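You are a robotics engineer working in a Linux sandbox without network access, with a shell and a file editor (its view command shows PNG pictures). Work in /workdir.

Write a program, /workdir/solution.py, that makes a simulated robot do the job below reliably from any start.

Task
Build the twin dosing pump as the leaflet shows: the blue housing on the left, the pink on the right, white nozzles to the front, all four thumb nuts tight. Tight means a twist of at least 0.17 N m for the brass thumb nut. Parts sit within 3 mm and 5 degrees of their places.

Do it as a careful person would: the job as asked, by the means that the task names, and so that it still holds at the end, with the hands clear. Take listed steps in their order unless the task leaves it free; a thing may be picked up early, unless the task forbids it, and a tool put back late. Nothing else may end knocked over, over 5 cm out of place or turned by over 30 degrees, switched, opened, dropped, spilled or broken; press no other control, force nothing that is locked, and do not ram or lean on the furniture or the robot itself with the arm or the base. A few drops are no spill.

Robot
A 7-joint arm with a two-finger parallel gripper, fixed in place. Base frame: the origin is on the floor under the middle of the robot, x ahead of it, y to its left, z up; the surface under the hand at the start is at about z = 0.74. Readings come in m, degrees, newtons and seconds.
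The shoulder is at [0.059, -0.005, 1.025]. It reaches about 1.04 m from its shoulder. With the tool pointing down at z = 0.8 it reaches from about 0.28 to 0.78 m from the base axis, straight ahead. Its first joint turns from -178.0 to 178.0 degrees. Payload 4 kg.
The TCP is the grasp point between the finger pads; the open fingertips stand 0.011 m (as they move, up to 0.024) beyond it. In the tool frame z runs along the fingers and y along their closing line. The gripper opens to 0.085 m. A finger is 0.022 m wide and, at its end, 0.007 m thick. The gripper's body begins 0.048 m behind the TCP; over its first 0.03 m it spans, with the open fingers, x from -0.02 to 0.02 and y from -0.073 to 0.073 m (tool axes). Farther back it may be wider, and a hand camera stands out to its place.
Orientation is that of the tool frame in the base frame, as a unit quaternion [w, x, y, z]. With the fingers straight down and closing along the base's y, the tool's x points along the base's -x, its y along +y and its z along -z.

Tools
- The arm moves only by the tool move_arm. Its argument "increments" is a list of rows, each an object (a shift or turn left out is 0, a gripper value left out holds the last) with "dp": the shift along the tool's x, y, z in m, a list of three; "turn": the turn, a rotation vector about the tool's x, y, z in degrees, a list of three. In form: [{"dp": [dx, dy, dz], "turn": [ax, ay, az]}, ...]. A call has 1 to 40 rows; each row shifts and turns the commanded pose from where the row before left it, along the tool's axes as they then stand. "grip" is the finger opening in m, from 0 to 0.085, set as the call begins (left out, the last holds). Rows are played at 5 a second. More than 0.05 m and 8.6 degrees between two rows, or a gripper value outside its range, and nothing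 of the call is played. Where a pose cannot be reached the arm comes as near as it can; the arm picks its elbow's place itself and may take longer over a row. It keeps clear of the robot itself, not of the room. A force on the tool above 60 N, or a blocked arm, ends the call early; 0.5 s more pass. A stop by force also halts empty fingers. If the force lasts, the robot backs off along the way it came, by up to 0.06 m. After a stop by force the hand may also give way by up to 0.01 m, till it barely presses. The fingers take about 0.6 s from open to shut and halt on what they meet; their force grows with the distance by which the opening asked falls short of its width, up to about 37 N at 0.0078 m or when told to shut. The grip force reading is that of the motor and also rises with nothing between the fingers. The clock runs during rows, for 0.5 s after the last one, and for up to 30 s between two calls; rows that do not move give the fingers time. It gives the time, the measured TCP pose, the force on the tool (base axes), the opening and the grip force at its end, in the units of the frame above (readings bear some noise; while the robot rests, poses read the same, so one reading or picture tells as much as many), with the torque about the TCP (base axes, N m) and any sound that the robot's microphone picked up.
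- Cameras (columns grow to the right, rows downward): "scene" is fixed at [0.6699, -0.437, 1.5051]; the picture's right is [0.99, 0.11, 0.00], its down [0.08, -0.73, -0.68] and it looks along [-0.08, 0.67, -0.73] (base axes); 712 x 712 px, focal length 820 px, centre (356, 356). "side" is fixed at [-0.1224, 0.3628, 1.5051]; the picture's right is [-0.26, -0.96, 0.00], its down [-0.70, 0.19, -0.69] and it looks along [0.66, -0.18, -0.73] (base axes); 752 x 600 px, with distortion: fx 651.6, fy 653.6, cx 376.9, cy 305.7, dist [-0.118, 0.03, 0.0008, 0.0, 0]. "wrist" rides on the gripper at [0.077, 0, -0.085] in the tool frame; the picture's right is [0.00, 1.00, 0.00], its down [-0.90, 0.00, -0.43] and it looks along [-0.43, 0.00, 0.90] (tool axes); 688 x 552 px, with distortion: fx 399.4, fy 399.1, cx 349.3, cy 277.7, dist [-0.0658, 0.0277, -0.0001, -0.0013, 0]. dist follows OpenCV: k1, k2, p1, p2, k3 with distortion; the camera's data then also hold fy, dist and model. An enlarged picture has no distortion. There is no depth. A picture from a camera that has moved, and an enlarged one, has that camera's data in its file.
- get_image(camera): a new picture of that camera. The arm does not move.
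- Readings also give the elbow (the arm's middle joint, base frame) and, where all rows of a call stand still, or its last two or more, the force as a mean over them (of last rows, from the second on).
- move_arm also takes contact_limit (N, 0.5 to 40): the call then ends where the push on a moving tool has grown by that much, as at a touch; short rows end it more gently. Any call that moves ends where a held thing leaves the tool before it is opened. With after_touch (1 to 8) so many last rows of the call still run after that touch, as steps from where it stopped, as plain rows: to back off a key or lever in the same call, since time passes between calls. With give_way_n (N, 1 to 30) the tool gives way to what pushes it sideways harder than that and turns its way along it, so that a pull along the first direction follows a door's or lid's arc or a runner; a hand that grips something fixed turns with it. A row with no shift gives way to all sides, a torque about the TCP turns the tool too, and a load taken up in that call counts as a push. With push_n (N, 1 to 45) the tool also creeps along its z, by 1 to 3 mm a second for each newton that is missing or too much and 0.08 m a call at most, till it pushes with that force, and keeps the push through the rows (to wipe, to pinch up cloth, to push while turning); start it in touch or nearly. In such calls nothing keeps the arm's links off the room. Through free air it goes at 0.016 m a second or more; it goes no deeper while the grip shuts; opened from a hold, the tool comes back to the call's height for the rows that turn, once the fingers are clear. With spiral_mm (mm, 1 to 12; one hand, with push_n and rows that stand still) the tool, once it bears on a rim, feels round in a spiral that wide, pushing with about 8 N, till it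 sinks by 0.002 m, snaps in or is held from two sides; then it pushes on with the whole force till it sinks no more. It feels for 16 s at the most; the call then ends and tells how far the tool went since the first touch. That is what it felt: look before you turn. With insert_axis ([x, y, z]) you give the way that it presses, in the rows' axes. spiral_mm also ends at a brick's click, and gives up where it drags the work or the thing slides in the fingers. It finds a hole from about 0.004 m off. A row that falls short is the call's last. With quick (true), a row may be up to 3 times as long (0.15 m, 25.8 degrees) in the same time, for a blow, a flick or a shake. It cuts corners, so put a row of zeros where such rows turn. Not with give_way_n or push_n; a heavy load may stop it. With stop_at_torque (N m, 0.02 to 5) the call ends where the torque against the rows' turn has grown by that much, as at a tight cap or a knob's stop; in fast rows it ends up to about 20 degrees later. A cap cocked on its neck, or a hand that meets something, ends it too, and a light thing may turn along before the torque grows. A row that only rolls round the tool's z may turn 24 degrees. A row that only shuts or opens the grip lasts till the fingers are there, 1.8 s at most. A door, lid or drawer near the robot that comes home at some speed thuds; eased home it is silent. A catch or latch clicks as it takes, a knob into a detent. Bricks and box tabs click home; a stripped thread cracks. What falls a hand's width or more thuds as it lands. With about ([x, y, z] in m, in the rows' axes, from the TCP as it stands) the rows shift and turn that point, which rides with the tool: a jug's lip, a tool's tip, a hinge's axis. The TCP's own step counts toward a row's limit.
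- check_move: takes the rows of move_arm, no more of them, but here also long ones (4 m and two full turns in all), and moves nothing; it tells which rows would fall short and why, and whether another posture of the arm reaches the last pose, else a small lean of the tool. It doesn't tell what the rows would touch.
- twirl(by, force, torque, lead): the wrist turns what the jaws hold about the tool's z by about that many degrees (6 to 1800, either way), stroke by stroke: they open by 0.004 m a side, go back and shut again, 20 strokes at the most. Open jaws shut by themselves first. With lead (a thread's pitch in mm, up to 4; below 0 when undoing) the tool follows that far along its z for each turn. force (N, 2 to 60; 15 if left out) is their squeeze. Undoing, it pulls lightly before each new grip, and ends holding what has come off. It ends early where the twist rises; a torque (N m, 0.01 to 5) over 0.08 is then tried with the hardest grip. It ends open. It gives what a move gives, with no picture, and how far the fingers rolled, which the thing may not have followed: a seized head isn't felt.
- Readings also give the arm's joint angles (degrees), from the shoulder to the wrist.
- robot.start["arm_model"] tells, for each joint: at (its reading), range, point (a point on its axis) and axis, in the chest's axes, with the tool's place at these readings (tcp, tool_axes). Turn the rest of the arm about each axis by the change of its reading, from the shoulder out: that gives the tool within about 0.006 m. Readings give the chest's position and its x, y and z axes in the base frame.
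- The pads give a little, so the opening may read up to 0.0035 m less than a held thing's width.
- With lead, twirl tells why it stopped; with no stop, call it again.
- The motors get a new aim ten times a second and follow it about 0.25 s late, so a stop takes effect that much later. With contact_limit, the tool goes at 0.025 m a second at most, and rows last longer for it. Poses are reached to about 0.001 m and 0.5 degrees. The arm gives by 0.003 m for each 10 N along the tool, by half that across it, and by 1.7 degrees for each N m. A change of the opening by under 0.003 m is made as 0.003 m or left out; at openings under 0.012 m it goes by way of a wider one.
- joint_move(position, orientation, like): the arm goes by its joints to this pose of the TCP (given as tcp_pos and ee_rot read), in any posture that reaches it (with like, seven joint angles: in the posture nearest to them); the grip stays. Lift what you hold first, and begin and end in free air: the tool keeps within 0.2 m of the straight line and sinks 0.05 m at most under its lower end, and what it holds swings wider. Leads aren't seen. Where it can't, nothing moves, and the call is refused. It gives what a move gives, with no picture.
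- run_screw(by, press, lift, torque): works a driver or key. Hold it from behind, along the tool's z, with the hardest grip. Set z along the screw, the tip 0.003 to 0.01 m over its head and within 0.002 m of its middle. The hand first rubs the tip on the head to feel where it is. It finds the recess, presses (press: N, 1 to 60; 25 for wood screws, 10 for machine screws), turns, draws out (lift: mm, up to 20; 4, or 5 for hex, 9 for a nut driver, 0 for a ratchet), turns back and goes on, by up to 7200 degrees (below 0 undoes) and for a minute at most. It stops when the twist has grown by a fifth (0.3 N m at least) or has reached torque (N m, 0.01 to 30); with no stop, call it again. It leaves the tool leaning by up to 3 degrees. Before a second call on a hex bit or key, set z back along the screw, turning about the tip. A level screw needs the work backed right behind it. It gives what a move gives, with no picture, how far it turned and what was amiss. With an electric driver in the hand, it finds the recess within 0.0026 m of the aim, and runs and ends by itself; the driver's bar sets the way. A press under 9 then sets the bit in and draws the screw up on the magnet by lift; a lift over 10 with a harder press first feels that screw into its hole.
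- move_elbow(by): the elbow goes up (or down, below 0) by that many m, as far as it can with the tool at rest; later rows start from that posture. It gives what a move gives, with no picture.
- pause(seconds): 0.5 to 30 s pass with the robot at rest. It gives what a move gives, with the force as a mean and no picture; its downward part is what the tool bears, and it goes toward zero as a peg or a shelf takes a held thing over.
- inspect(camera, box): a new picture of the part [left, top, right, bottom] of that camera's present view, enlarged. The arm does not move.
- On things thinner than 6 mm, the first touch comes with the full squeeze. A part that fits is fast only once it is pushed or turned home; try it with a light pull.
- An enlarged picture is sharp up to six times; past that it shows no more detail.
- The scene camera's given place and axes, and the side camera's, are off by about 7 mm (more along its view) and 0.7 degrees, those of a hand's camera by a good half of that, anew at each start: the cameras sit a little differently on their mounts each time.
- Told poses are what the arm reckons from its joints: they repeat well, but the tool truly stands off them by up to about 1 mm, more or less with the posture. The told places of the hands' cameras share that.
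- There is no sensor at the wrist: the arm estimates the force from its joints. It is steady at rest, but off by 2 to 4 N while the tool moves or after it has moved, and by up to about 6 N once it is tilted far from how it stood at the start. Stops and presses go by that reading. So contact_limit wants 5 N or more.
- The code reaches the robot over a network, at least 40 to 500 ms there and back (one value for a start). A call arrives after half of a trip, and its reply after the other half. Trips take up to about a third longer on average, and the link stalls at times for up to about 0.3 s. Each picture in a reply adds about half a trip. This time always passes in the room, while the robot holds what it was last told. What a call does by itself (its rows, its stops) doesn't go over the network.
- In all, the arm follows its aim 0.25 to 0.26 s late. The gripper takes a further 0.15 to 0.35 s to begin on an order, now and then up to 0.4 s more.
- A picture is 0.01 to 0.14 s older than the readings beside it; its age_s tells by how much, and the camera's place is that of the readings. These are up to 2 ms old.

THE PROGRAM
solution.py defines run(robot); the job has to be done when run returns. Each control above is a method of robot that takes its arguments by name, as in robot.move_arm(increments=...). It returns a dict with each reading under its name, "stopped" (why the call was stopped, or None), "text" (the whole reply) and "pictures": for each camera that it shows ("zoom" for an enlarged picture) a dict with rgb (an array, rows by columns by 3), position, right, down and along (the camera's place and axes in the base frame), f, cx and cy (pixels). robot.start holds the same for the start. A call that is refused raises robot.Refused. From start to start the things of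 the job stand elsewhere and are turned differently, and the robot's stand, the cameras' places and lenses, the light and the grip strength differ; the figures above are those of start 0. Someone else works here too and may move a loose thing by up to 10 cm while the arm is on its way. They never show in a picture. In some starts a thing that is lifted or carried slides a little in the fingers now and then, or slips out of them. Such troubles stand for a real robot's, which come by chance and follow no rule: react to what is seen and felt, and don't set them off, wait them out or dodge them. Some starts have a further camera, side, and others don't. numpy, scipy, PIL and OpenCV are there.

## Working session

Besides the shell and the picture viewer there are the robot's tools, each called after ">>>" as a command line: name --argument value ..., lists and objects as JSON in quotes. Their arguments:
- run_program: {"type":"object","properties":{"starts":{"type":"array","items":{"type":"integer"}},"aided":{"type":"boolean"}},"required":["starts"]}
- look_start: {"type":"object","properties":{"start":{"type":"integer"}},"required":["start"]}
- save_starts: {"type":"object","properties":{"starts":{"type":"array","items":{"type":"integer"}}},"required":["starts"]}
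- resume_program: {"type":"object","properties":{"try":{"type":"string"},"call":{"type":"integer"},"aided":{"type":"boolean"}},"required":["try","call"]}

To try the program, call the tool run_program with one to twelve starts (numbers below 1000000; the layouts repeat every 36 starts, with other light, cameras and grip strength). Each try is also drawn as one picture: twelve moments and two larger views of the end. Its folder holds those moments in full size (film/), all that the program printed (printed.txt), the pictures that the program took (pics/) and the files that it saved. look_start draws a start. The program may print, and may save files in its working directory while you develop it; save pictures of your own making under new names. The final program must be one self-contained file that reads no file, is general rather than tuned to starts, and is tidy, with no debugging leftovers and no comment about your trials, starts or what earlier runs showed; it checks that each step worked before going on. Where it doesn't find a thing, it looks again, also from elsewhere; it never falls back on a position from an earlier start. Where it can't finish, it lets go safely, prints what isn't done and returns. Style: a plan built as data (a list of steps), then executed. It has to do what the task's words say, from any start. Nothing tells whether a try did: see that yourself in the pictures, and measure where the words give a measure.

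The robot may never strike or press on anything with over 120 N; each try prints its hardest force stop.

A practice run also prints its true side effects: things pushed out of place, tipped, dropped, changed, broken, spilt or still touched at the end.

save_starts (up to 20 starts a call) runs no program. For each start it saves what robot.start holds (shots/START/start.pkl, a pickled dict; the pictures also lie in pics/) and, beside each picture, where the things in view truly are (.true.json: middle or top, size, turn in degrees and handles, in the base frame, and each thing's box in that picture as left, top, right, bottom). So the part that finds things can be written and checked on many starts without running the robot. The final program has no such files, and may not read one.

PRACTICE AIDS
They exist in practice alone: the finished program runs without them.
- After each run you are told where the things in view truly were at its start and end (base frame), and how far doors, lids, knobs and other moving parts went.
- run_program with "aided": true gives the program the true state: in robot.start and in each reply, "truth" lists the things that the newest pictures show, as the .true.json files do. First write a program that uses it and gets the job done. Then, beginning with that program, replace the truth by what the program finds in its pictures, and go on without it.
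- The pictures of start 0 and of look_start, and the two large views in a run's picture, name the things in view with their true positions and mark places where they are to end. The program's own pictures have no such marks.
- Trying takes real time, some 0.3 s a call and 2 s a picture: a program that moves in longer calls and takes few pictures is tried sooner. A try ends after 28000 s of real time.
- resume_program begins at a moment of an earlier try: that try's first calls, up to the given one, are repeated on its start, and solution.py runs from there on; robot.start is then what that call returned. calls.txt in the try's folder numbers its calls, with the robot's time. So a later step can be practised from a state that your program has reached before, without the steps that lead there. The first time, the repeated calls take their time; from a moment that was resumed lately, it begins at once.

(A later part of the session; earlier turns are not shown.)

```bash
cd /workdir/dev; cat p1_vision.py
```

```text
"""Builds the twin dosing pump of the leaflet, guided by the wrist camera.

Lengths are in metres and angles in degrees, except where a name or a comment says mm.
A pose is a 4 by 4 matrix. The frame of a part has its origin in the middle of its foot.
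"""
from collections import namedtuple
from dataclasses import dataclass, replace
from itertools import combinations, product

import cv2
import numpy as np
from scipy.spatial.transform import Rotation

MM = 1e-3
UP = np.array([0.0, 0.0, 1.0])


class Trouble(Exception):
    """Something did not work, and the step has to be tried afresh."""


# ---------------------------------------------------------------- geometry


def turn(vector):
    """Rotation matrix of a rotation vector in degrees."""
    return Rotation.from_rotvec(np.asarray(vector, float), degrees=True).as_matrix()


def turn_of(matrix):
    return Rotation.from_matrix(matrix).as_rotvec(degrees=True)


def frame(position=(0, 0, 0), rotation=None, yaw=0.0):
    pose = np.eye(4)
    pose[:3, :3] = turn([0, 0, yaw]) if rotation is None else rotation
    pose[:3, 3] = position
    return pose


def inverse(pose):
    return frame(-pose[:3, :3].T @ pose[:3, 3], pose[:3, :3].T)


def place(pose, points):
    return np.asarray(points, float) @ pose[:3, :3].T + pose[:3, 3]


def nudged(pose, step):
    """The pose shifted by step[:3] (mm) and turned about its origin by step[3:] (degrees)."""
    return frame(pose[:3, 3] + np.asarray(step[:3]) * MM, turn(step[3:]) @ pose[:3, :3])


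def yaw_of(pose):
    return float(np.degrees(np.arctan2(pose[1, 0], pose[0, 0])))


def wrap(angle, period=360.0):
    return (angle + period / 2) % period - period / 2


def apart(a, b):
    """The level distance between points."""
    return np.linalg.norm(a[..., :2] - b[..., :2], axis=-1)


def spaced(first, last, step):
    return np.linspace(first, last, int(np.ceil(abs(last - first) / step)) + 1)


class Shape:
    """Edges to look for and solids that hide them. Built in mm, z up from the foot."""

    def __init__(self):
        self.edges, self.cylinders, self.boxes = [], [], []
        self._skin = None

    def edge(self, points, tangents, outward, sign):
        """sign is 1 where the inside is the brighter side, -1 where it is the darker, else 0."""
        ones = np.ones((len(points), 1))
        self.edges.append(np.hstack([points * MM, tangents * ones, outward * ones, sign * ones]))

    def circle(self, x, y, z, r, count, sign=0):
        a = (np.arange(count) + 0.5) * 2 * np.pi / count
        out = np.stack([np.cos(a), np.sin(a), 0 * a], 1)
        self.edge([x, y, z] + r * out, np.cross([0, 0, 1], out), out, sign)

    def polygon(self, corners, z, count, sign=0, margin=0.12):
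        """A level polygon with its corners given counter-clockwise."""
        corners = np.array([[x, y, z] for x, y in corners], float)
        for a, b in zip(corners, np.roll(corners, -1, 0)):
            along = (b - a) / np.linalg.norm(b - a)
            share = np.linspace(margin, 1 - margin, count)[:, None]
            self.edge(a + share * (b - a), along, np.cross(along, [0, 0, 1]), sign)

    def rectangle(self, x, y, z, half_x, half_y, count, sign=0, yaw=0.0, margin=0.12):
        corners = np.array([[1, 1], [-1, 1], [-1, -1], [1, -1]]) * [half_x, half_y]
        self.polygon(corners @ turn([0, 0, yaw])[:2, :2].T + [x, y], z, count, sign, margin)

    def cylinder(self, x, y, low, high, r, count=0):
        """An upright solid; with count, its two outlines are edges as well."""
        self.cylinders.append((x * MM, y * MM, low * MM, high * MM, r * MM, count))

    def box(self, centre, half, yaw=0.0):
        self.boxes.append((frame(np.array(centre) * MM, yaw=yaw), np.array(half) * MM))

    def add(self, other, pose):
        """Takes in another shape that stands upright at the pose."""
        rows = np.vstack(other.edges)
        turned = (rows[:, 3:9].reshape(-1, 3) @ pose[:3, :3].T).reshape(-1, 6)
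        self.edges.append(np.hstack([place(pose, rows[:, :3]), turned, rows[:, 9:]]))
        for x, y, low, high, r, count in other.cylinders:
            x, y, z = place(pose, [x, y, 0])
            self.cylinders.append((x, y, z + low, z + high, r, count))
        self.boxes += [(pose @ box, half) for box, half in other.boxes]

    def samples(self, eye):
        """Rows of point, tangent, outward direction and sign, as seen from eye."""
        rows = list(self.edges)
        for x, y, low, high, r, count in self.cylinders:
            dx, dy = eye[0] - x, eye[1] - y
            spread = np.arccos(min(1.0, r / max(np.hypot(dx, dy), 1e-9)))
            for a in np.arctan2(dy, dx) + np.array([spread, -spread]):
                c, s = np.cos(a), np.sin(a)
                row = np.tile([x + r * c, y + r * s, 0, 0, 0, 1, c, s, 0, 0], (count, 1))
                row[:, 2] = low + (high - low) * np.linspace(0.15, 0.9, count)
                rows.append(row)
        return np.vstack(rows)

    def skin(self):
        """Points that cover the solids' sides and tops."""
        if self._skin is None:
            points = []
            for x, y, low, high, r, _ in self.cylinders:
                rings = [(r, z) for z in spaced(low, high, 3 * MM)] + [(q, high) for q in spaced(0, r, 5 * MM)]
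                for q, z in rings:
                    a = spaced(0, 2 * np.pi, min(0.6, 2.5 * MM / max(q, 1e-4)))
                    points.append(np.stack([x + q * np.cos(a), y + q * np.sin(a), z + 0 * a], 1))
            for pose, half in self.boxes:
                step = np.clip(np.sort(half)[1] / 6, 2.5 * MM, 10 * MM)
                grid = np.stack(np.meshgrid(*(spaced(-h, h, step) for h in half)), -1).reshape(-1, 3)
                points.append(place(pose, grid[(np.abs(grid) >= half - 1e-9).any(1)]))
            self._skin = np.vstack(points)
        return self._skin

    def hides(self, points, eye, grow):
        """Which points lie behind the solids, these being grown by grow (m)."""
        hidden = np.zeros(len(points), bool)
        ray = eye - points
        ray = np.where(np.abs(ray) < 1e-9, 1e-9, ray)
        a = (ray[:, :2] ** 2).sum(1)
        for x, y, low, high, r, _ in self.cylinders:
            d = points[:, :2] - [x, y]
            b = (d * ray[:, :2]).sum(1)
            root = b * b - a * ((d * d).sum(1) - (r + grow) ** 2)
            half = np.sqrt(np.maximum(root, 0))
            z0, z1 = (low - grow - points[:, 2]) / ray[:, 2], (high + grow - points[:, 2]) / ray[:, 2]
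            enter = np.maximum(np.maximum((-b - half) / a, np.minimum(z0, z1)), 0)
            leave = np.minimum(np.minimum((-b + half) / a, np.maximum(z0, z1)), 1)
            hidden |= (root > 0) & (enter < leave)
        for pose, half in self.boxes:
            p, d = (points - pose[:3, 3]) @ pose[:3, :3], ray @ pose[:3, :3]
            d = np.where(np.abs(d) < 1e-9, 1e-9, d)
            t0, t1 = (-half - grow - p) / d, (half + grow - p) / d
            hidden |= np.maximum(np.minimum(t0, t1).max(1), 0) < np.minimum(np.maximum(t0, t1).min(1), 1)
        return hidden


# ---------------------------------------------------------------- pictures

class View:
    """A picture with its camera. told is the camera's pose as read, pose the corrected one."""

    def __init__(self, picture, correction=np.eye(4)):
        self.rgb = np.asarray(picture["rgb"], np.uint8)
        axes = np.stack([picture["right"], picture["down"], picture["along"]], 1)
        self.told = frame(picture["position"], Rotation.from_matrix(axes).as_matrix())
        self.pose = self.told @ correction
        self.focal = np.array([picture["f"], picture.get("fy", picture["f"])])
        self.centre = np.array([picture["cx"], picture["cy"]]) - 0.5
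        self.dist = picture.get("dist")
        self.size = np.array(self.rgb.shape[1::-1])
        self.blockers, self.layout = [], None
        self._slopes = {}

    def project(self, points):
        local = (np.asarray(points, float) - self.pose[:3, 3]) @ self.pose[:3, :3]
        flat = local[..., :2] / np.maximum(local[..., 2:], 1e-3)
        if self.dist is not None:
            k1, k2, p1, p2, k3 = self.dist
            x, y = flat[..., 0], flat[..., 1]
            r2 = np.minimum(x * x + y * y, 2.0)
            k = 1 + r2 * (k1 + r2 * (k2 + r2 * k3))
            flat = np.stack([x * k + 2 * p1 * x * y + p2 * (r2 + 2 * x * x),
                             y * k + p1 * (r2 + 2 * y * y) + 2 * p2 * x * y], -1)
        return flat * self.focal + self.centre

    def flat(self, corner, size, z, step):
        """The picture laid out on the level z, x along its columns, with a mask of what it covers."""
        x, y = (corner[i] + step * np.arange(size[i]) for i in (0, 1))
        grid = np.stack([*np.meshgrid(x, y), np.full((len(y), len(x)), z)], -1)
        pixels = self.project(grid)
        image = cv2.remap(self.rgb, pixels.astype(np.float32), None, cv2.INTER_CUBIC)
        return image, self.inside(pixels)

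    def colour(self, points):
        """The mean colour at the points, as logarithms."""
        pixels = self.project(points).astype(np.float32)
        return np.log(cv2.remap(self.rgb, pixels[None], None, cv2.INTER_LINEAR)[0].mean(0) + 8.0)

    def inside(self, pixels, margin=2):
        return ((pixels >= margin) & (pixels < self.size - 1 - margin)).all(-1)

    def blocked(self, points):
        """Which points lie behind the blockers; each is a shape, its pose, and a margin (m)."""
        hidden = np.zeros(len(points), bool)
        for shape, pose, margin in self.blockers:
            back = inverse(pose)
            hidden |= shape.hides(place(back, points), place(back, self.pose[:3, 3]), margin)
        return hidden

    def shows(self, points):
        return self.inside(self.project(points), 10).all() and not self.blocked(points).any()

    def scale(self, point):
        """Pixels to a millimetre at that point."""
        return self.focal[0] * MM / max((point - self.pose[:3, 3]) @ self.pose[:3, 2], 0.01)

    def slopes(self, blur):
        """Colour gradients along columns and rows, as the height of a step edge."""
        blur = round(blur * 2) / 2
        if blur not in self._slopes:
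            smooth = cv2.GaussianBlur(np.sqrt(self.rgb.astype(np.float32) + 8) * 16, (0, 0), blur)
            gain = 2.5 * np.hypot(blur, 1.0) / 8
            self._slopes[blur] = [cv2.Sobel(smooth, cv2.CV_32F, i, 1 - i, scale=gain) for i in (1, 0)]
        return self._slopes[blur]

    def outline(self, shape, pose):
        """The shape's visible edge samples: their index, points, pixels, normals and signs."""
        eye = place(inverse(pose), self.pose[:3, 3])
        rows = shape.samples(eye)
        points = place(pose, rows[:, :3])
        pixels = self.project(points)
        keep = self.inside(pixels, 4) & ~shape.hides(rows[:, :3], eye, -0.15 * MM) & ~self.blocked(points)
        tangent = self.project(place(pose, rows[:, :3] + 1e-4 * rows[:, 3:6])) - pixels
        outward = self.project(place(pose, rows[:, :3] + 1e-4 * rows[:, 6:9])) - pixels
        length = np.linalg.norm(tangent, axis=1)
        keep &= length > 0.01 * self.scale(pose[:3, 3])
        normal = tangent[:, ::-1] * [1, -1] / np.maximum(length, 1e-9)[:, None]
        normal *= np.where((normal * outward).sum(1) < 0, -1, 1)[:, None]
        return np.flatnonzero(keep), rows[keep, :3], pixels[keep], normal[keep], rows[keep, 9]

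    def strength(self, pixels, normal, sign, blur):
        """How much of an edge with that normal and sign lies at pixels (samples by places by 2)."""
        at = np.ascontiguousarray(pixels, np.float32)
        gx, gy = (cv2.remap(g, at, None, cv2.INTER_LINEAR) for g in self.slopes(blur))
        nx, ny = (normal[:, i, None, None].astype(np.float32) for i in (0, 1))
        across, along = gx * nx + gy * ny, gy * nx - gx * ny
        size = np.sqrt(np.einsum("ijk,ijk->ij", across, across) / 3)
        stray = np.sqrt(np.einsum("ijk,ijk->ij", along, along) / 3)
        wrong = across.sum(2) * sign[:, None] > 0
        return np.where(wrong, 0, size) * (stray < 0.6 * size + 1)

    def match(self, shape, pose, reach):
        """The picture's edges within reach (mm) of the shape's: index, points, normals, pixels, weights."""
        index, points, pixels, normal, sign = self.outline(shape, pose)
        if not len(index):
            return index, points, normal, pixels, sign
        span = max(2.5, reach * self.scale(pose[:3, 3]))
        blur = float(np.clip(span / 6, 1, 3))
        offsets = np.arange(-np.ceil(span) - 1, np.ceil(span) + 2)
        s = self.strength(pixels[:, None] + offsets[None, :, None] * normal[:, None], normal, sign, blur)
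        before, here, after = s[:, :-2], s[:, 1:-1], s[:, 2:]
        peak = (here > before) & (here >= after) & (here > 5) & (before > 0) & (after > 0)
        worth = peak * here / (here + 25) * np.exp(-(offsets[1:-1] / span) ** 2)
        best, each = worth.argmax(1), np.arange(len(s))
        a, b, c = before[each, best], here[each, best], after[each, best]
        shift = offsets[1:-1][best] + 0.5 * (a - c) / np.minimum(a - 2 * b + c, -1e-6) * peak[each, best]
        return index, points, normal, pixels + shift[:, None] * normal, peak[each, best] * b / (b + 12)


Fit = namedtuple("Fit", "pose share count doubt")


def misfit(view, pose, points, normal, found):
    """Distances (mm) of model points from the edges found, and their change with a nudge of the pose."""
    world = place(pose, points)
    pixels, scale = view.project(world), view.scale(pose[:3, 3])
    slope = np.stack([((view.project(world + 0.1 * MM * axis) - pixels) * normal).sum(1)
                      for axis in np.eye(3)], 1) / (0.1 * scale)
    lever = np.cross((world - pose[:3, 3]) / MM, slope) * np.pi / 180
    return ((pixels - found) * normal).sum(1) / scale, np.hstack([slope, lever])


def offset(pose, origin):
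    """The nudge that takes origin to pose."""
    return np.concatenate([(pose[:3, 3] - origin[:3, 3]) / MM, turn_of(pose[:3, :3] @ origin[:3, :3].T)])


def fit(shape, pose, views, spread, reaches=(1.5, 0.8, 0.4), expected=None, axes=np.eye(3)):
    """Moves the shape onto the pictures' edges.

    spread tells how far (mm, degrees, along the given axes) it may be from expected. share is the
    part of its visible outline that then lies on an edge, doubt the covariance of the pose found.
    """
    expected = pose if expected is None else expected
    basis = np.kron(np.eye(2), axes)
    prior = basis @ np.diag(np.asarray(spread, float) ** -2) @ basis.T
    for reach in reaches:
        matches = [view.match(shape, pose, reach)[1:] for view in views]
        for _ in range(4):
            matrix, pull, good, count = prior.copy(), prior @ offset(pose, expected), 0, 0
            for view, (points, normal, found, weight) in zip(views, matches):
                pixel = 1 / view.scale(pose[:3, 3])
                error, slopes = misfit(view, pose, points, normal, found)
                trust = weight / (1 + (error / max(reach / 4, 0.6 * pixel)) ** 2) / max(0.12, 0.6 * pixel) ** 2
                matrix += slopes.T @ (slopes * trust[:, None])
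                pull += slopes.T @ (error * trust)
                good += ((weight > 0) & (np.abs(error) < max(0.25, 0.9 * pixel))).sum()
                count += len(points)
            pose = nudged(pose, -np.linalg.solve(matrix, pull))
    return Fit(pose, good / max(count, 12), count, np.linalg.inv(matrix))


def seek(shape, poses, views, shifts, grain):
    """Of all the poses, each moved by all the shifts (m, grain mm apart), the one that fits best."""
    best, best_score = poses[0], -1.0
    for pose in poses:
        total, count = np.zeros(len(shifts)), 0
        for view in views:
            _, points, _, normal, sign = view.outline(shape, pose)
            if len(points):
                blur = float(np.clip(0.6 * grain * view.scale(pose[:3, 3]), 1, 5))
                pixels = view.project(place(pose, points)[:, None] + shifts)
                s = view.strength(pixels, normal, sign, blur)
                total += (s / (s + 20)).sum(0)
                count += len(points)
        if total.max() / (count + 10) > best_score:
            best_score = total.max() / (count + 10)
            best = frame(pose[:3, 3] + shifts[total.argmax()], pose[:3, :3])
    return best


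def lattice(*ranges):
    """All combinations of the values (mm) along x, y and z, as shifts in m."""
    return np.array(list(product(*ranges)), float) * MM


def spun(pose, angles):
    return [pose @ frame(yaw=angle) for angle in angles]


class Layout:
    """The edges of some views, laid out on the level z. Their directions are kept as doubled angles."""

    def __init__(self, views, middle, half, z, step):
        self.corner, self.z, self.step = np.asarray(middle[:2]) - half, z, step
        count = int(2 * half / step)
        total, cover = np.zeros((count, count), np.complex64), np.zeros((count, count), np.float32)
        for view in views:
            image, seen = view.flat(self.corner, (count, count), z, step)
            smooth = cv2.GaussianBlur(np.sqrt(image.astype(np.float32) + 8) * 16, (0, 0), 0.8)
            slope = cv2.Sobel(smooth, cv2.CV_32F, 1, 0) + 1j * cv2.Sobel(smooth, cv2.CV_32F, 0, 1)
            field = (slope * slope).mean(2)
            total += field / (np.abs(field) + 600) * seen
            cover += seen
        self.field = total / np.maximum(cover, 1)

    def response(self, points, normals):
        """How well an outline (complex points about its middle, and their normals) fits at each place."""
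        half = int(np.abs(points).max() / self.step) + 2
        kernel = np.zeros((2 * half + 1, 2 * half + 1), np.complex64)
        x, y = (np.round(part / self.step).astype(int) + half for part in (points.real, points.imag))
        np.add.at(kernel, (y, x), normals ** 2 / len(points))
        return sum(cv2.filter2D(part(self.field), -1, part(kernel), borderType=cv2.BORDER_CONSTANT)
                   for part in (np.real, np.imag))

    def best_turns(self, edges, yaws):
        """For each place, how well the level edges of a shape fit there at best, and at which of the yaws."""
        points, normals = edges[:, 0] + 1j * edges[:, 1], edges[:, 6] + 1j * edges[:, 7]
        best, turns = np.zeros(self.field.shape), np.zeros(self.field.shape)
        for yaw, spin in zip(yaws, np.exp(1j * np.radians(yaws))):
            response = self.response(points * spin, normals * spin)
            turns[response > best] = yaw
            best = np.maximum(best, response)
        return best, turns

    def peaks(self, response, apart, least, count):
        """The best places in a response: their x and y, and their index in it."""
        size = 2 * int(apart / self.step) + 1
        rows, columns = np.nonzero((response == cv2.dilate(response, np.ones((size, size)))) & (response > least))
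        best = np.argsort(-response[rows, columns])[:count]
        return [(self.corner + self.step * np.array([columns[i], rows[i]]), (rows[i], columns[i])) for i in best]
```

```bash
cd /workdir/dev; cat p2_parts.py p3_hand.py
```

```text
# ---------------------------------------------------------------- the parts (sizes in mm)

TABLE_Z, CLEAR_Z, LEAFLET_LEAN = 0.74, 0.875, 58.0
TRAY, TRAY_FLOOR, RIM = np.array([130.0, 135.0]), 4.0, 14.0
DECK, DISC, SHAFT_TOP, THREAD, STUD_TOP = 53.0, 57.0, 69.2, 108.2, 112.0
BODY, SHAFT_X, STUD, PIN_CIRCLE, PITCH = np.array([112.5, 52.5]), 56.0, 28.5, 18.0, 1.0
ROTOR_TOP, PIN_TOP, PLATE_TOP = 7.9, 31.0, 48.7
NUT_SEAT = DECK + PLATE_TOP
PINS = PIN_CIRCLE * np.array([[1, 0], [-1, 0], [0, 1], [0, -1]])


def drive_shape():
    """The labelled front faces -y."""
    shape = Shape()
    shape.box([0, 0, DECK / 2], [*BODY, DECK / 2])
    for x in (-SHAFT_X, SHAFT_X):
        shape.circle(x, 0, DISC, 25, 40, 1)
        shape.circle(x, 0, 54.5, 27, 48, -1)
        shape.cylinder(x, 0, DECK, DISC, 25)
        shape.rectangle(x, 0, SHAFT_TOP, 3.45, 3.45, 4, 1)
        shape.box([x, 0, SHAFT_TOP - 6], [3.5, 3.5, 6])
        for corner in (-STUD, STUD):
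            shape.circle(x + corner, corner, STUD_TOP, 1.52, 12)
            shape.cylinder(x + corner, corner, DECK, 99.5, 4.2)
            shape.cylinder(x + corner, corner, 103, STUD_TOP - 1, 2.5, 6)
    return shape


def rotor_shape():
    shape = Shape()
    shape.circle(0, 0, ROTOR_TOP, 25, 64)
    shape.circle(0, 0, 0, 25, 48)
    shape.cylinder(0, 0, 0, ROTOR_TOP, 25)
    shape.rectangle(0, 0, ROTOR_TOP, 4.35, 4.35, 4)
    for x, y in PINS:
        shape.circle(x, y, PIN_TOP, 1.52, 12)
        shape.cylinder(x, y, ROTOR_TOP, 24, 2.5, 5)
        shape.cylinder(x, y, 24, PIN_TOP - 1, 2.5, 4)
    return shape


def roller_shape():
    shape = Shape()
    shape.circle(0, 0, 16, 2.92, 24, -1)
    shape.circle(0, 0, 16, 7, 40)
    shape.circle(0, 0, 0, 7, 32)
    shape.cylinder(0, 0, 0, 16, 7, 6)
    return shape


def cage_shape():
    shape = Shape()
    shape.circle(0, 0, 4.7, 24, 64)
    shape.circle(0, 0, 0, 24, 48)
    shape.cylinder(0, 0, 0, 4.7, 24)
    shape.cylinder(0, 0, 4.7, 14.5, 7.45, 3)
    for x, y in PINS:
        shape.circle(x, y, 4.7, 2.97, 16)
    return shape


def housing_shape():
    """The nozzles point to -y. The lid is clear, so it hides nothing."""
    shape = Shape()
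    shape.circle(0, 0, 45, 30.95, 56)
    shape.circle(0, 0, 45, 27.3, 56)
    shape.cylinder(0, 0, 0, 45, 30.95)
    shape.rectangle(0, 0, PLATE_TOP, 36.8, 36.8, 12)
    for corner in (-STUD, STUD):
        shape.circle(corner, corner, PLATE_TOP, 3.28, 16)
    shape.box([0, 0, 55], [14, 6, 6.4], -45)
    shape.rectangle(0, 0, 61.5, 13.7, 5.8, 7, 0, -45, 0.2)
    return shape


def housing_bulk():
    shape = housing_shape()
    shape.box([0, 0, PLATE_TOP / 2], [37, 37, PLATE_TOP / 2])
    for x in (-15, 15):
        shape.box([x, -37, 13], [5, 10, 13])
    return shape


def nut_shape():
    shape = Shape()
    shape.circle(0, 0, 13, 2.8, 32, -1)
    angles, radii = np.radians(np.arange(0, 360, 10)), np.tile([12.5, 11.7], 18)
    shape.polygon(np.stack([radii * np.cos(angles), radii * np.sin(angles)], 1), 13, 2, margin=0.33)
    shape.cylinder(0, 0, 4, 13, 11.7)
    return shape


def tray_shape():
    shape = Shape()
    shape.rectangle(0, 0, RIM, *TRAY, 24, 1, margin=0.06)
    shape.rectangle(0, 0, RIM, *(TRAY - 3), 24, -1, margin=0.06)
    for side in (-1, 1):
        shape.box([side * (TRAY[0] - 1.5), 0, RIM / 2], [2, TRAY[1], RIM / 2])
        shape.box([0, side * (TRAY[1] - 1.5), RIM / 2], [TRAY[0], 2, RIM / 2])
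    return shape


@dataclass(eq=False)
class Kind:
    name: str
    shape: Shape
    radius: float
    height: float
    period: float        # it looks the same after this turn; 0 if it is round
    rings: tuple         # the level of its most telling circles, then their radii
    grips: tuple = ()    # the closing direction (None for any) and the width of each way to hold it
    tip: float = 0.0     # the level of the fingertips on it
    ledge: float = 0.0   # the level of what lies under the fingertips
    patch: tuple = None  # the radius and level of a circle that shows its colour
    tint: tuple = None   # the ranges of log(red / green) and log(green / blue) there
    bulk: Shape = None

    def __post_init__(self):
        self.bulk = self.bulk or self.shape


DRIVE = Kind("drive", drive_shape(), 115, STUD_TOP, 180, (54.5, 27))
ROTOR = Kind("rotor", rotor_shape(), 25, PIN_TOP, 90, (ROTOR_TOP, 25), ((None, 50),), 1.5,
             patch=(11, ROTOR_TOP), tint=((-0.2, 0.14), (-0.3, 0.14)))
ROLLER = Kind("roller", roller_shape(), 7, 16, 0, (16, 2.9, 7), ((None, 14),), 7,
              patch=(5, 16), tint=((-0.15, 0.15), (-0.2, 0.25)))
CAGE = Kind("roller cage", cage_shape(), 24, 15, 90, (4.7, 24), ((None, 14.9),), 8, 4.7,
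            patch=(12, 4.7), tint=((0.15, 1.2), (0.03, 1.6)))
BLUE = Kind("blue housing", housing_shape(), 52, 62, 360, (45, 27.3, 31), ((45, 11.8), (-45, 27.4)), 50.5,
            PLATE_TOP, patch=(3, 62), tint=((-1.2, -0.1), (-1.3, -0.2)), bulk=housing_bulk())
PINK = replace(BLUE, name="pink housing", tint=((0.08, 0.9), (-0.7, -0.05)))
NUT = Kind("thumb nut", nut_shape(), 12.5, 13, 20, (13, 2.8, 12.1), ((None, 24.6),), 4.5)
PARTS = (BLUE, PINK, CAGE, ROTOR, ROLLER, NUT)
TRAY_SHAPE = tray_shape()


@dataclass(eq=False)
class Thing:
    kind: Kind
    pose: np.ndarray

    @property
    def position(self):
        return self.pose[:3, 3]

    @property
    def middle(self):
        return place(self.pose, [0, 0, self.kind.height * MM / 2])


# ---------------------------------------------------------------- the plan

@dataclass(eq=False)
class Step:
    """A part goes to the spot (mm) on the part of an earlier step, or on the drive if base is None."""
    name: str
    kind: Kind
    base: "Step"
    spot: tuple
    entry: float       # how high above its seat it meets what guides it


def make_plan():
    sides = (("left", -SHAFT_X, BLUE), ("right", SHAFT_X, PINK))
    rotors = [Step(f"{side} rotor", ROTOR, None, (x, 0, DISC), SHAFT_TOP - DISC) for side, x, _ in sides]
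    rollers = [Step(f"roller {i + 1} of the {rotor.name}", ROLLER, rotor, (*pin, ROTOR_TOP), PIN_TOP - ROTOR_TOP)
               for rotor in rotors for i, pin in enumerate(PINS)]
    level = ROTOR_TOP + ROLLER.height
    cages = [Step(f"cage of the {rotor.name}", CAGE, rotor, (0, 0, level), PIN_TOP - level) for rotor in rotors]
    housings = [Step(kind.name, kind, None, (x, 0, DECK), 33) for _, x, kind in sides]
    nuts = [Step(f"{row} thumb nut on the {side}", NUT, None, (x + y, y, NUT_SEAT), STUD_TOP - NUT_SEAT)
            for side, x, _ in sides for row, y in (("front", -STUD), ("back", STUD))]
    return rotors + rollers + cages + housings + nuts


PLAN = make_plan()


# ---------------------------------------------------------------- the hand

FLIP = np.diag([1.0, -1.0, -1.0])
WIDE_OPEN = 85.0


def fingertip(opening):
    """How far (mm) the fingertips stand beyond the TCP at that opening (mm)."""
    return 24.1 - 57 + np.sqrt(57 ** 2 - (opening / 2 - 6) ** 2)


def finger_blocks(opening, closing_to):
    """A finger as blocks (mm): half its width along x, then its span along y and along z."""
    inner, half, tip = closing_to / 2, opening / 2, fingertip(closing_to)
    return [(11, inner, half + 7, tip - 38, tip),
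            (7.5, inner + 6, half + 14, tip - 40, tip - 6.4),
            (14.5, inner + 1, half + 15, tip - 60, tip - 39),
            (14.5, inner + 1, half + 32, tip - 62, tip - 45),
            (18, 0, half + 44, tip - 80, tip - 58)]


def finger_shape(opening):
    """What the fingers hide from the camera."""
    shape = Shape()
    for side, (x, near, far, top, bottom) in product((-1, 1), finger_blocks(opening, opening)):
        shape.box([0, side * (near + far) / 2, (top + bottom) / 2], [x, (far - near) / 2, (bottom - top) / 2])
    return shape


def clearance(tool, opening, closing_to, points):
    """How far (mm) the points are from the hand while its fingers go from one opening to the other."""
    half, tip = opening / 2, fingertip(closing_to)
    webs = [(7.5, half, half + out, tip - 46, tip - up) for out, up in ((18, 13), (23, 23), (28, 34))]
    blocks = [(-x, x, *rest) for x, *rest in finger_blocks(opening, closing_to) + webs]
    blocks += [(-20, 20, 0, 65 + 0.2 * half, -100, tip - 70), (-55, 99, 0, 18, -125, -80),
               (-42, 42, 0, 45, -330, -96), (0, 80, 0, 46, -176, -130)]
    low, high = np.array(blocks, np.float32).reshape(-1, 3, 2).transpose(2, 0, 1)
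    lowest = place(tool, np.array([[-11, 0, tip], [11, 0, tip]]) * MM)[:, 2].min()
    local = (place(inverse(tool), points[points[:, 2] > lowest - 1.2 * MM]) / MM).astype(np.float32)
    local[:, 1] = np.abs(local[:, 1])
    out = np.maximum(low - local[:, None], local[:, None] - high)
    return float((np.linalg.norm(np.maximum(out, 0), axis=2) + np.minimum(out.max(2), 0)).min(initial=99))


def pointing(heading, tilt=0.0):
    """Fingers down and the camera's side towards heading; tilt swings the fingers that way."""
    return turn([0, 0, heading]) @ FLIP @ turn([0, tilt, 0])


def heading_of(pose):
    return float(np.degrees(np.arctan2(pose[0, 1], -pose[1, 1])))


def raised(pose, height):
    return frame(pose[:3, 3] + height * UP, pose[:3, :3])


class Hand:
    """Moves the tool to poses, and keeps track of the pose that the arm was last told to take."""

    def __init__(self, robot):
        self.robot = robot
        model, chest = robot.start["arm_model"], np.array(robot.start["chest position"])
        joints = np.array(model["point"])
        self.shoulder = chest + [*joints[0, :2], joints[1, 2]]
        self.length = np.linalg.norm(joints[5] - model["tcp"])
        self.upper, self.lower = np.linalg.norm(joints[[3, 5]] - joints[[1, 3]], axis=1)
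        self.span = [abs(self.upper + self.lower * np.exp(1j * np.radians(bend))) for bend in (141, 20)]
        self.skew, self.skews = np.zeros(3), []
        self.resume(robot.start)

    def read(self, reply):
        w, x, y, z = reply["ee_rot"]
        self.reply, self.joints = reply, reply["joint angles"]
        self.pose = frame(np.array(reply["tcp_pos"]) + self.skew, Rotation.from_quat([x, y, z, w]).as_matrix())
        self.opening = reply["grip_width"] / MM
        return reply

    def learn(self, pose):
        """The tool scatters a little about its aim, so each reading betters the estimate of that aim."""
        error = offset(pose, self.aim)
        for part, limit in ((slice(0, 3), 2.0), (slice(3, 6), 1.0)):
            if np.abs(error[part]).max() > limit:
                self.doubt[part] += 1.0
        gain = self.doubt / (self.doubt + np.repeat([0.08, 0.05], 3))
        self.aim, self.doubt = nudged(self.aim, gain * error), (1 - gain) * self.doubt

    def align(self, tool):
        """The camera's told place is a little off the tool's; the hand takes on the camera's reckoning."""
        self.skews = self.skews[-6:] + [tool[:3, 3] - self.pose[:3, 3] + self.skew]
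        shift = np.median(self.skews, 0) - self.skew
        self.skew += shift
        self.pose[:3, 3] += shift
        self.aim = frame(self.aim[:3, 3] + shift, self.aim[:3, :3])

    def resume(self, reply):
        """Takes up the pose at which a call that steers by itself has left the tool."""
        self.read(reply)
        self.aim, self.doubt = self.pose.copy(), np.full(6, 0.3)
        return reply

    def bearing(self, point):
        return float(np.degrees(np.arctan2(point[1] - self.shoulder[1], point[0] - self.shoulder[0])))

    def around(self, bearing, distance, z):
        return np.append(self.shoulder[:2] + turn([0, 0, bearing])[:2, 0] * distance, z)

    def twist(self, pose, near=0.0):
        """The tool's heading against the arm's, which is about what the last joint reads."""
        return near + wrap(heading_of(pose) - self.bearing(pose[:3, 3]) - near)

    def stretch(self, pose):
        """From the shoulder to the wrist at that pose."""
        return pose[:3, 3] - self.length * pose[:3, 2] - self.shoulder

    def reaches(self, pose):
        return self.span[0] <= np.linalg.norm(self.stretch(pose)) <= self.span[1]

    def wrist(self, pose):
        """The sizes of the fifth and sixth joints' angles at that pose, with the elbow up."""
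        arm = self.stretch(pose)
        length, level = np.linalg.norm(arm), np.linalg.norm(arm[:2])
        droop = np.arccos(np.clip((length ** 2 + self.lower ** 2 - self.upper ** 2) / (2 * length * self.lower), -1, 1))
        side = np.cross(UP, arm) / level
        hinge = np.cross(turn(np.degrees(droop) * side) @ arm / length, pose[:3, 2])
        size = max(np.linalg.norm(hinge), 1e-6)
        return np.degrees([np.arccos(np.clip(hinge @ side / size, -1, 1)), np.arcsin(min(size, 1))])

    def within_reach(self, pose):
        """The pose, moved towards the robot or away from it as far as the arm needs."""
        arm = self.stretch(pose)
        length = np.clip(np.linalg.norm(arm), *self.span)
        level = np.sqrt(max(length ** 2 - arm[2] ** 2, 0.01))
        return frame(pose[:3, 3] + np.append(arm[:2] * (level / np.linalg.norm(arm[:2]) - 1), 0), pose[:3, :3])

    def line(self, start, end, step, angle=8.0):
        change = offset(end, start)
        count = int(max(1, np.ceil(np.linalg.norm(change[:3]) * MM / step),
                        np.ceil(np.linalg.norm(change[3:]) / angle)))
        return [nudged(start, change * (i + 1) / count) for i in range(count)]

    def follow(self, poses, grip=None, **limits):
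        """Plays the poses as rows. Returns why the call stopped, or None."""
        for first in range(0, len(poses), 40):
            rows, aim = rows_through(self.aim, poses[first:first + 40])
            way = np.repeat(np.linalg.norm([[row["dp"], row["turn"]] for row in rows], axis=2).sum(0) / [MM, 1], 3)
            if grip is not None:
                limits["grip"] = float(np.clip(grip, 0, WIDE_OPEN)) * MM
            start = self.aim
            reply = self.read(self.robot.move_arm(increments=rows, **limits))
            if reply["stopped"]:
                trail = [start] + poses[first:first + 40]
                self.aim = nearest_on(trail, self.pose[:3, 3])
                self.doubt += np.repeat([0.05, 0.005], 3)
            else:
                self.aim = aim
                self.doubt += (way * np.repeat([0.002, 0.001], 3)) ** 2 + np.repeat([0.002, 0.0005], 3)
            self.learn(self.pose)
            if reply["stopped"]:
                return reply["stopped"]
        return None

    def run(self, poses, grip=None):
        """Plays rows that are to meet nothing."""
        stopped = self.follow(poses, grip)
        if stopped:
            raise Trouble("a move was stopped: " + stopped)
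        error = offset(self.pose, poses[-1])
        if np.linalg.norm(error[:3]) > 8 or np.linalg.norm(error[3:]) > 3:
            raise Trouble("the arm fell short of its aim")

    def go(self, pose, grip=None, step=0.03):
        self.run(self.line(self.aim, pose, step) + [pose], grip)

    def feel(self, pose, force, step=1.5 * MM):
        """Goes straight to the pose unless it meets something; returns the way left to go, in mm."""
        self.follow(self.line(self.aim, pose, step, 2.0), contact_limit=force)
        return float(np.linalg.norm(self.pose[:3, 3] - pose[:3, 3]) / MM)

    def set_grip(self, opening):
        self.follow([self.aim], opening)
        self.follow([self.aim])
        return self.opening

    def route(self, goal, level):
        """Poses that rise to the level, cross over with the wrist inside its range, and come down to the goal."""
        start = self.aim
        ends = [self.within_reach(raised(pose, max(0.0, level - pose[2, 3]))) for pose in (start, goal)]
        headings = [self.twist(start, self.joints[6]) + self.bearing(start[:3, 3]),
                    self.twist(goal) + self.bearing(goal[:3, 3])]
        leans = [turn_of(pointing(heading).T @ pose[:3, :3]) for heading, pose in zip(headings, ends)]
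        swing = abs(headings[1] - headings[0]) + np.linalg.norm(leans[1] - leans[0])
        count = int(max(1, np.ceil(np.linalg.norm(ends[1][:3, 3] - ends[0][:3, 3]) / 0.03), np.ceil(swing / 8)))
        way = [ends[0]]
        for share in np.arange(1, count + 1) / count:
            position, heading, lean = (a + share * (b - a) for a, b in ([e[:3, 3] for e in ends], headings, leans))
            way.append(self.within_reach(frame(position, pointing(heading) @ turn(lean))))
        poses = []
        for a, b in zip([start] + way, way + [goal]):
            poses += self.line(a, b, 0.035, 8.3)
        return poses + [goal]

    def travel(self, goal, level, grip=None):
        self.run(self.route(goal, level), grip)

    def can_travel(self, goal, level):
        poses = self.route(goal, level)
        rows, _ = rows_through(self.aim, poses[::-(len(poses) // 40 + 1)][::-1])
        return "fall short" not in self.robot.check_move(increments=rows)["text"]

    def rise(self, level):
        """Goes straight up to the level, and inwards as far as its reach demands."""
        above = self.within_reach(raised(self.aim, max(0.0, level - self.aim[2, 3])))
        low = raised(self.aim, np.clip(level - self.aim[2, 3], 0, 0.04))
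        self.follow(self.line(self.aim, low, 0.01) + self.line(low, above, 0.02) + [above])

    def unwind(self):
        """If the arm has drifted into an odd posture, it goes high up and takes the usual one."""
        _, shoulder, elbow, _, forearm, wrist, last = self.joints
        if shoulder < -15 or abs(elbow) > 75 or abs(forearm) > 75 or wrist < 0 or abs(last) > 172:
            self.rise(1.1)
            bearing = self.bearing(self.aim[:3, 3])
            x, y, z, w = Rotation.from_matrix(pointing(bearing)).as_quat().tolist()
            try:
                self.resume(self.robot.joint_move(position=self.around(bearing, 0.45, 1.12).tolist(),
                                                  orientation=[w, x, y, z], like=[bearing, 15, 0, 70, 0, 95, 0]))
            except self.robot.Refused:
                self.resume(self.robot.move_elbow(by=0.3))


def rows_through(aim, poses):
    """The rows that lead from aim through the poses, and the aim that they end at."""
    rows = []
    for pose in poses:
        shift = np.round(place(inverse(aim), pose[:3, 3]), 4)
        swing = np.round(turn_of(aim[:3, :3].T @ pose[:3, :3]), 2)
        rows.append({"dp": shift.tolist(), "turn": swing.tolist()})
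        aim = aim @ frame(shift, turn(swing))
    return rows, aim


def nearest_on(trail, point):
    """The pose along the trail of poses that lies nearest to the point."""
    spots = []
    for a, b in zip(trail, trail[1:]):
        step = b[:3, 3] - a[:3, 3]
        share = np.clip((point - a[:3, 3]) @ step / max(step @ step, 1e-12), 0, 1)
        spots.append(nudged(a, share * offset(b, a)))
    return min(spots, key=lambda pose: np.linalg.norm(pose[:3, 3] - point))
```

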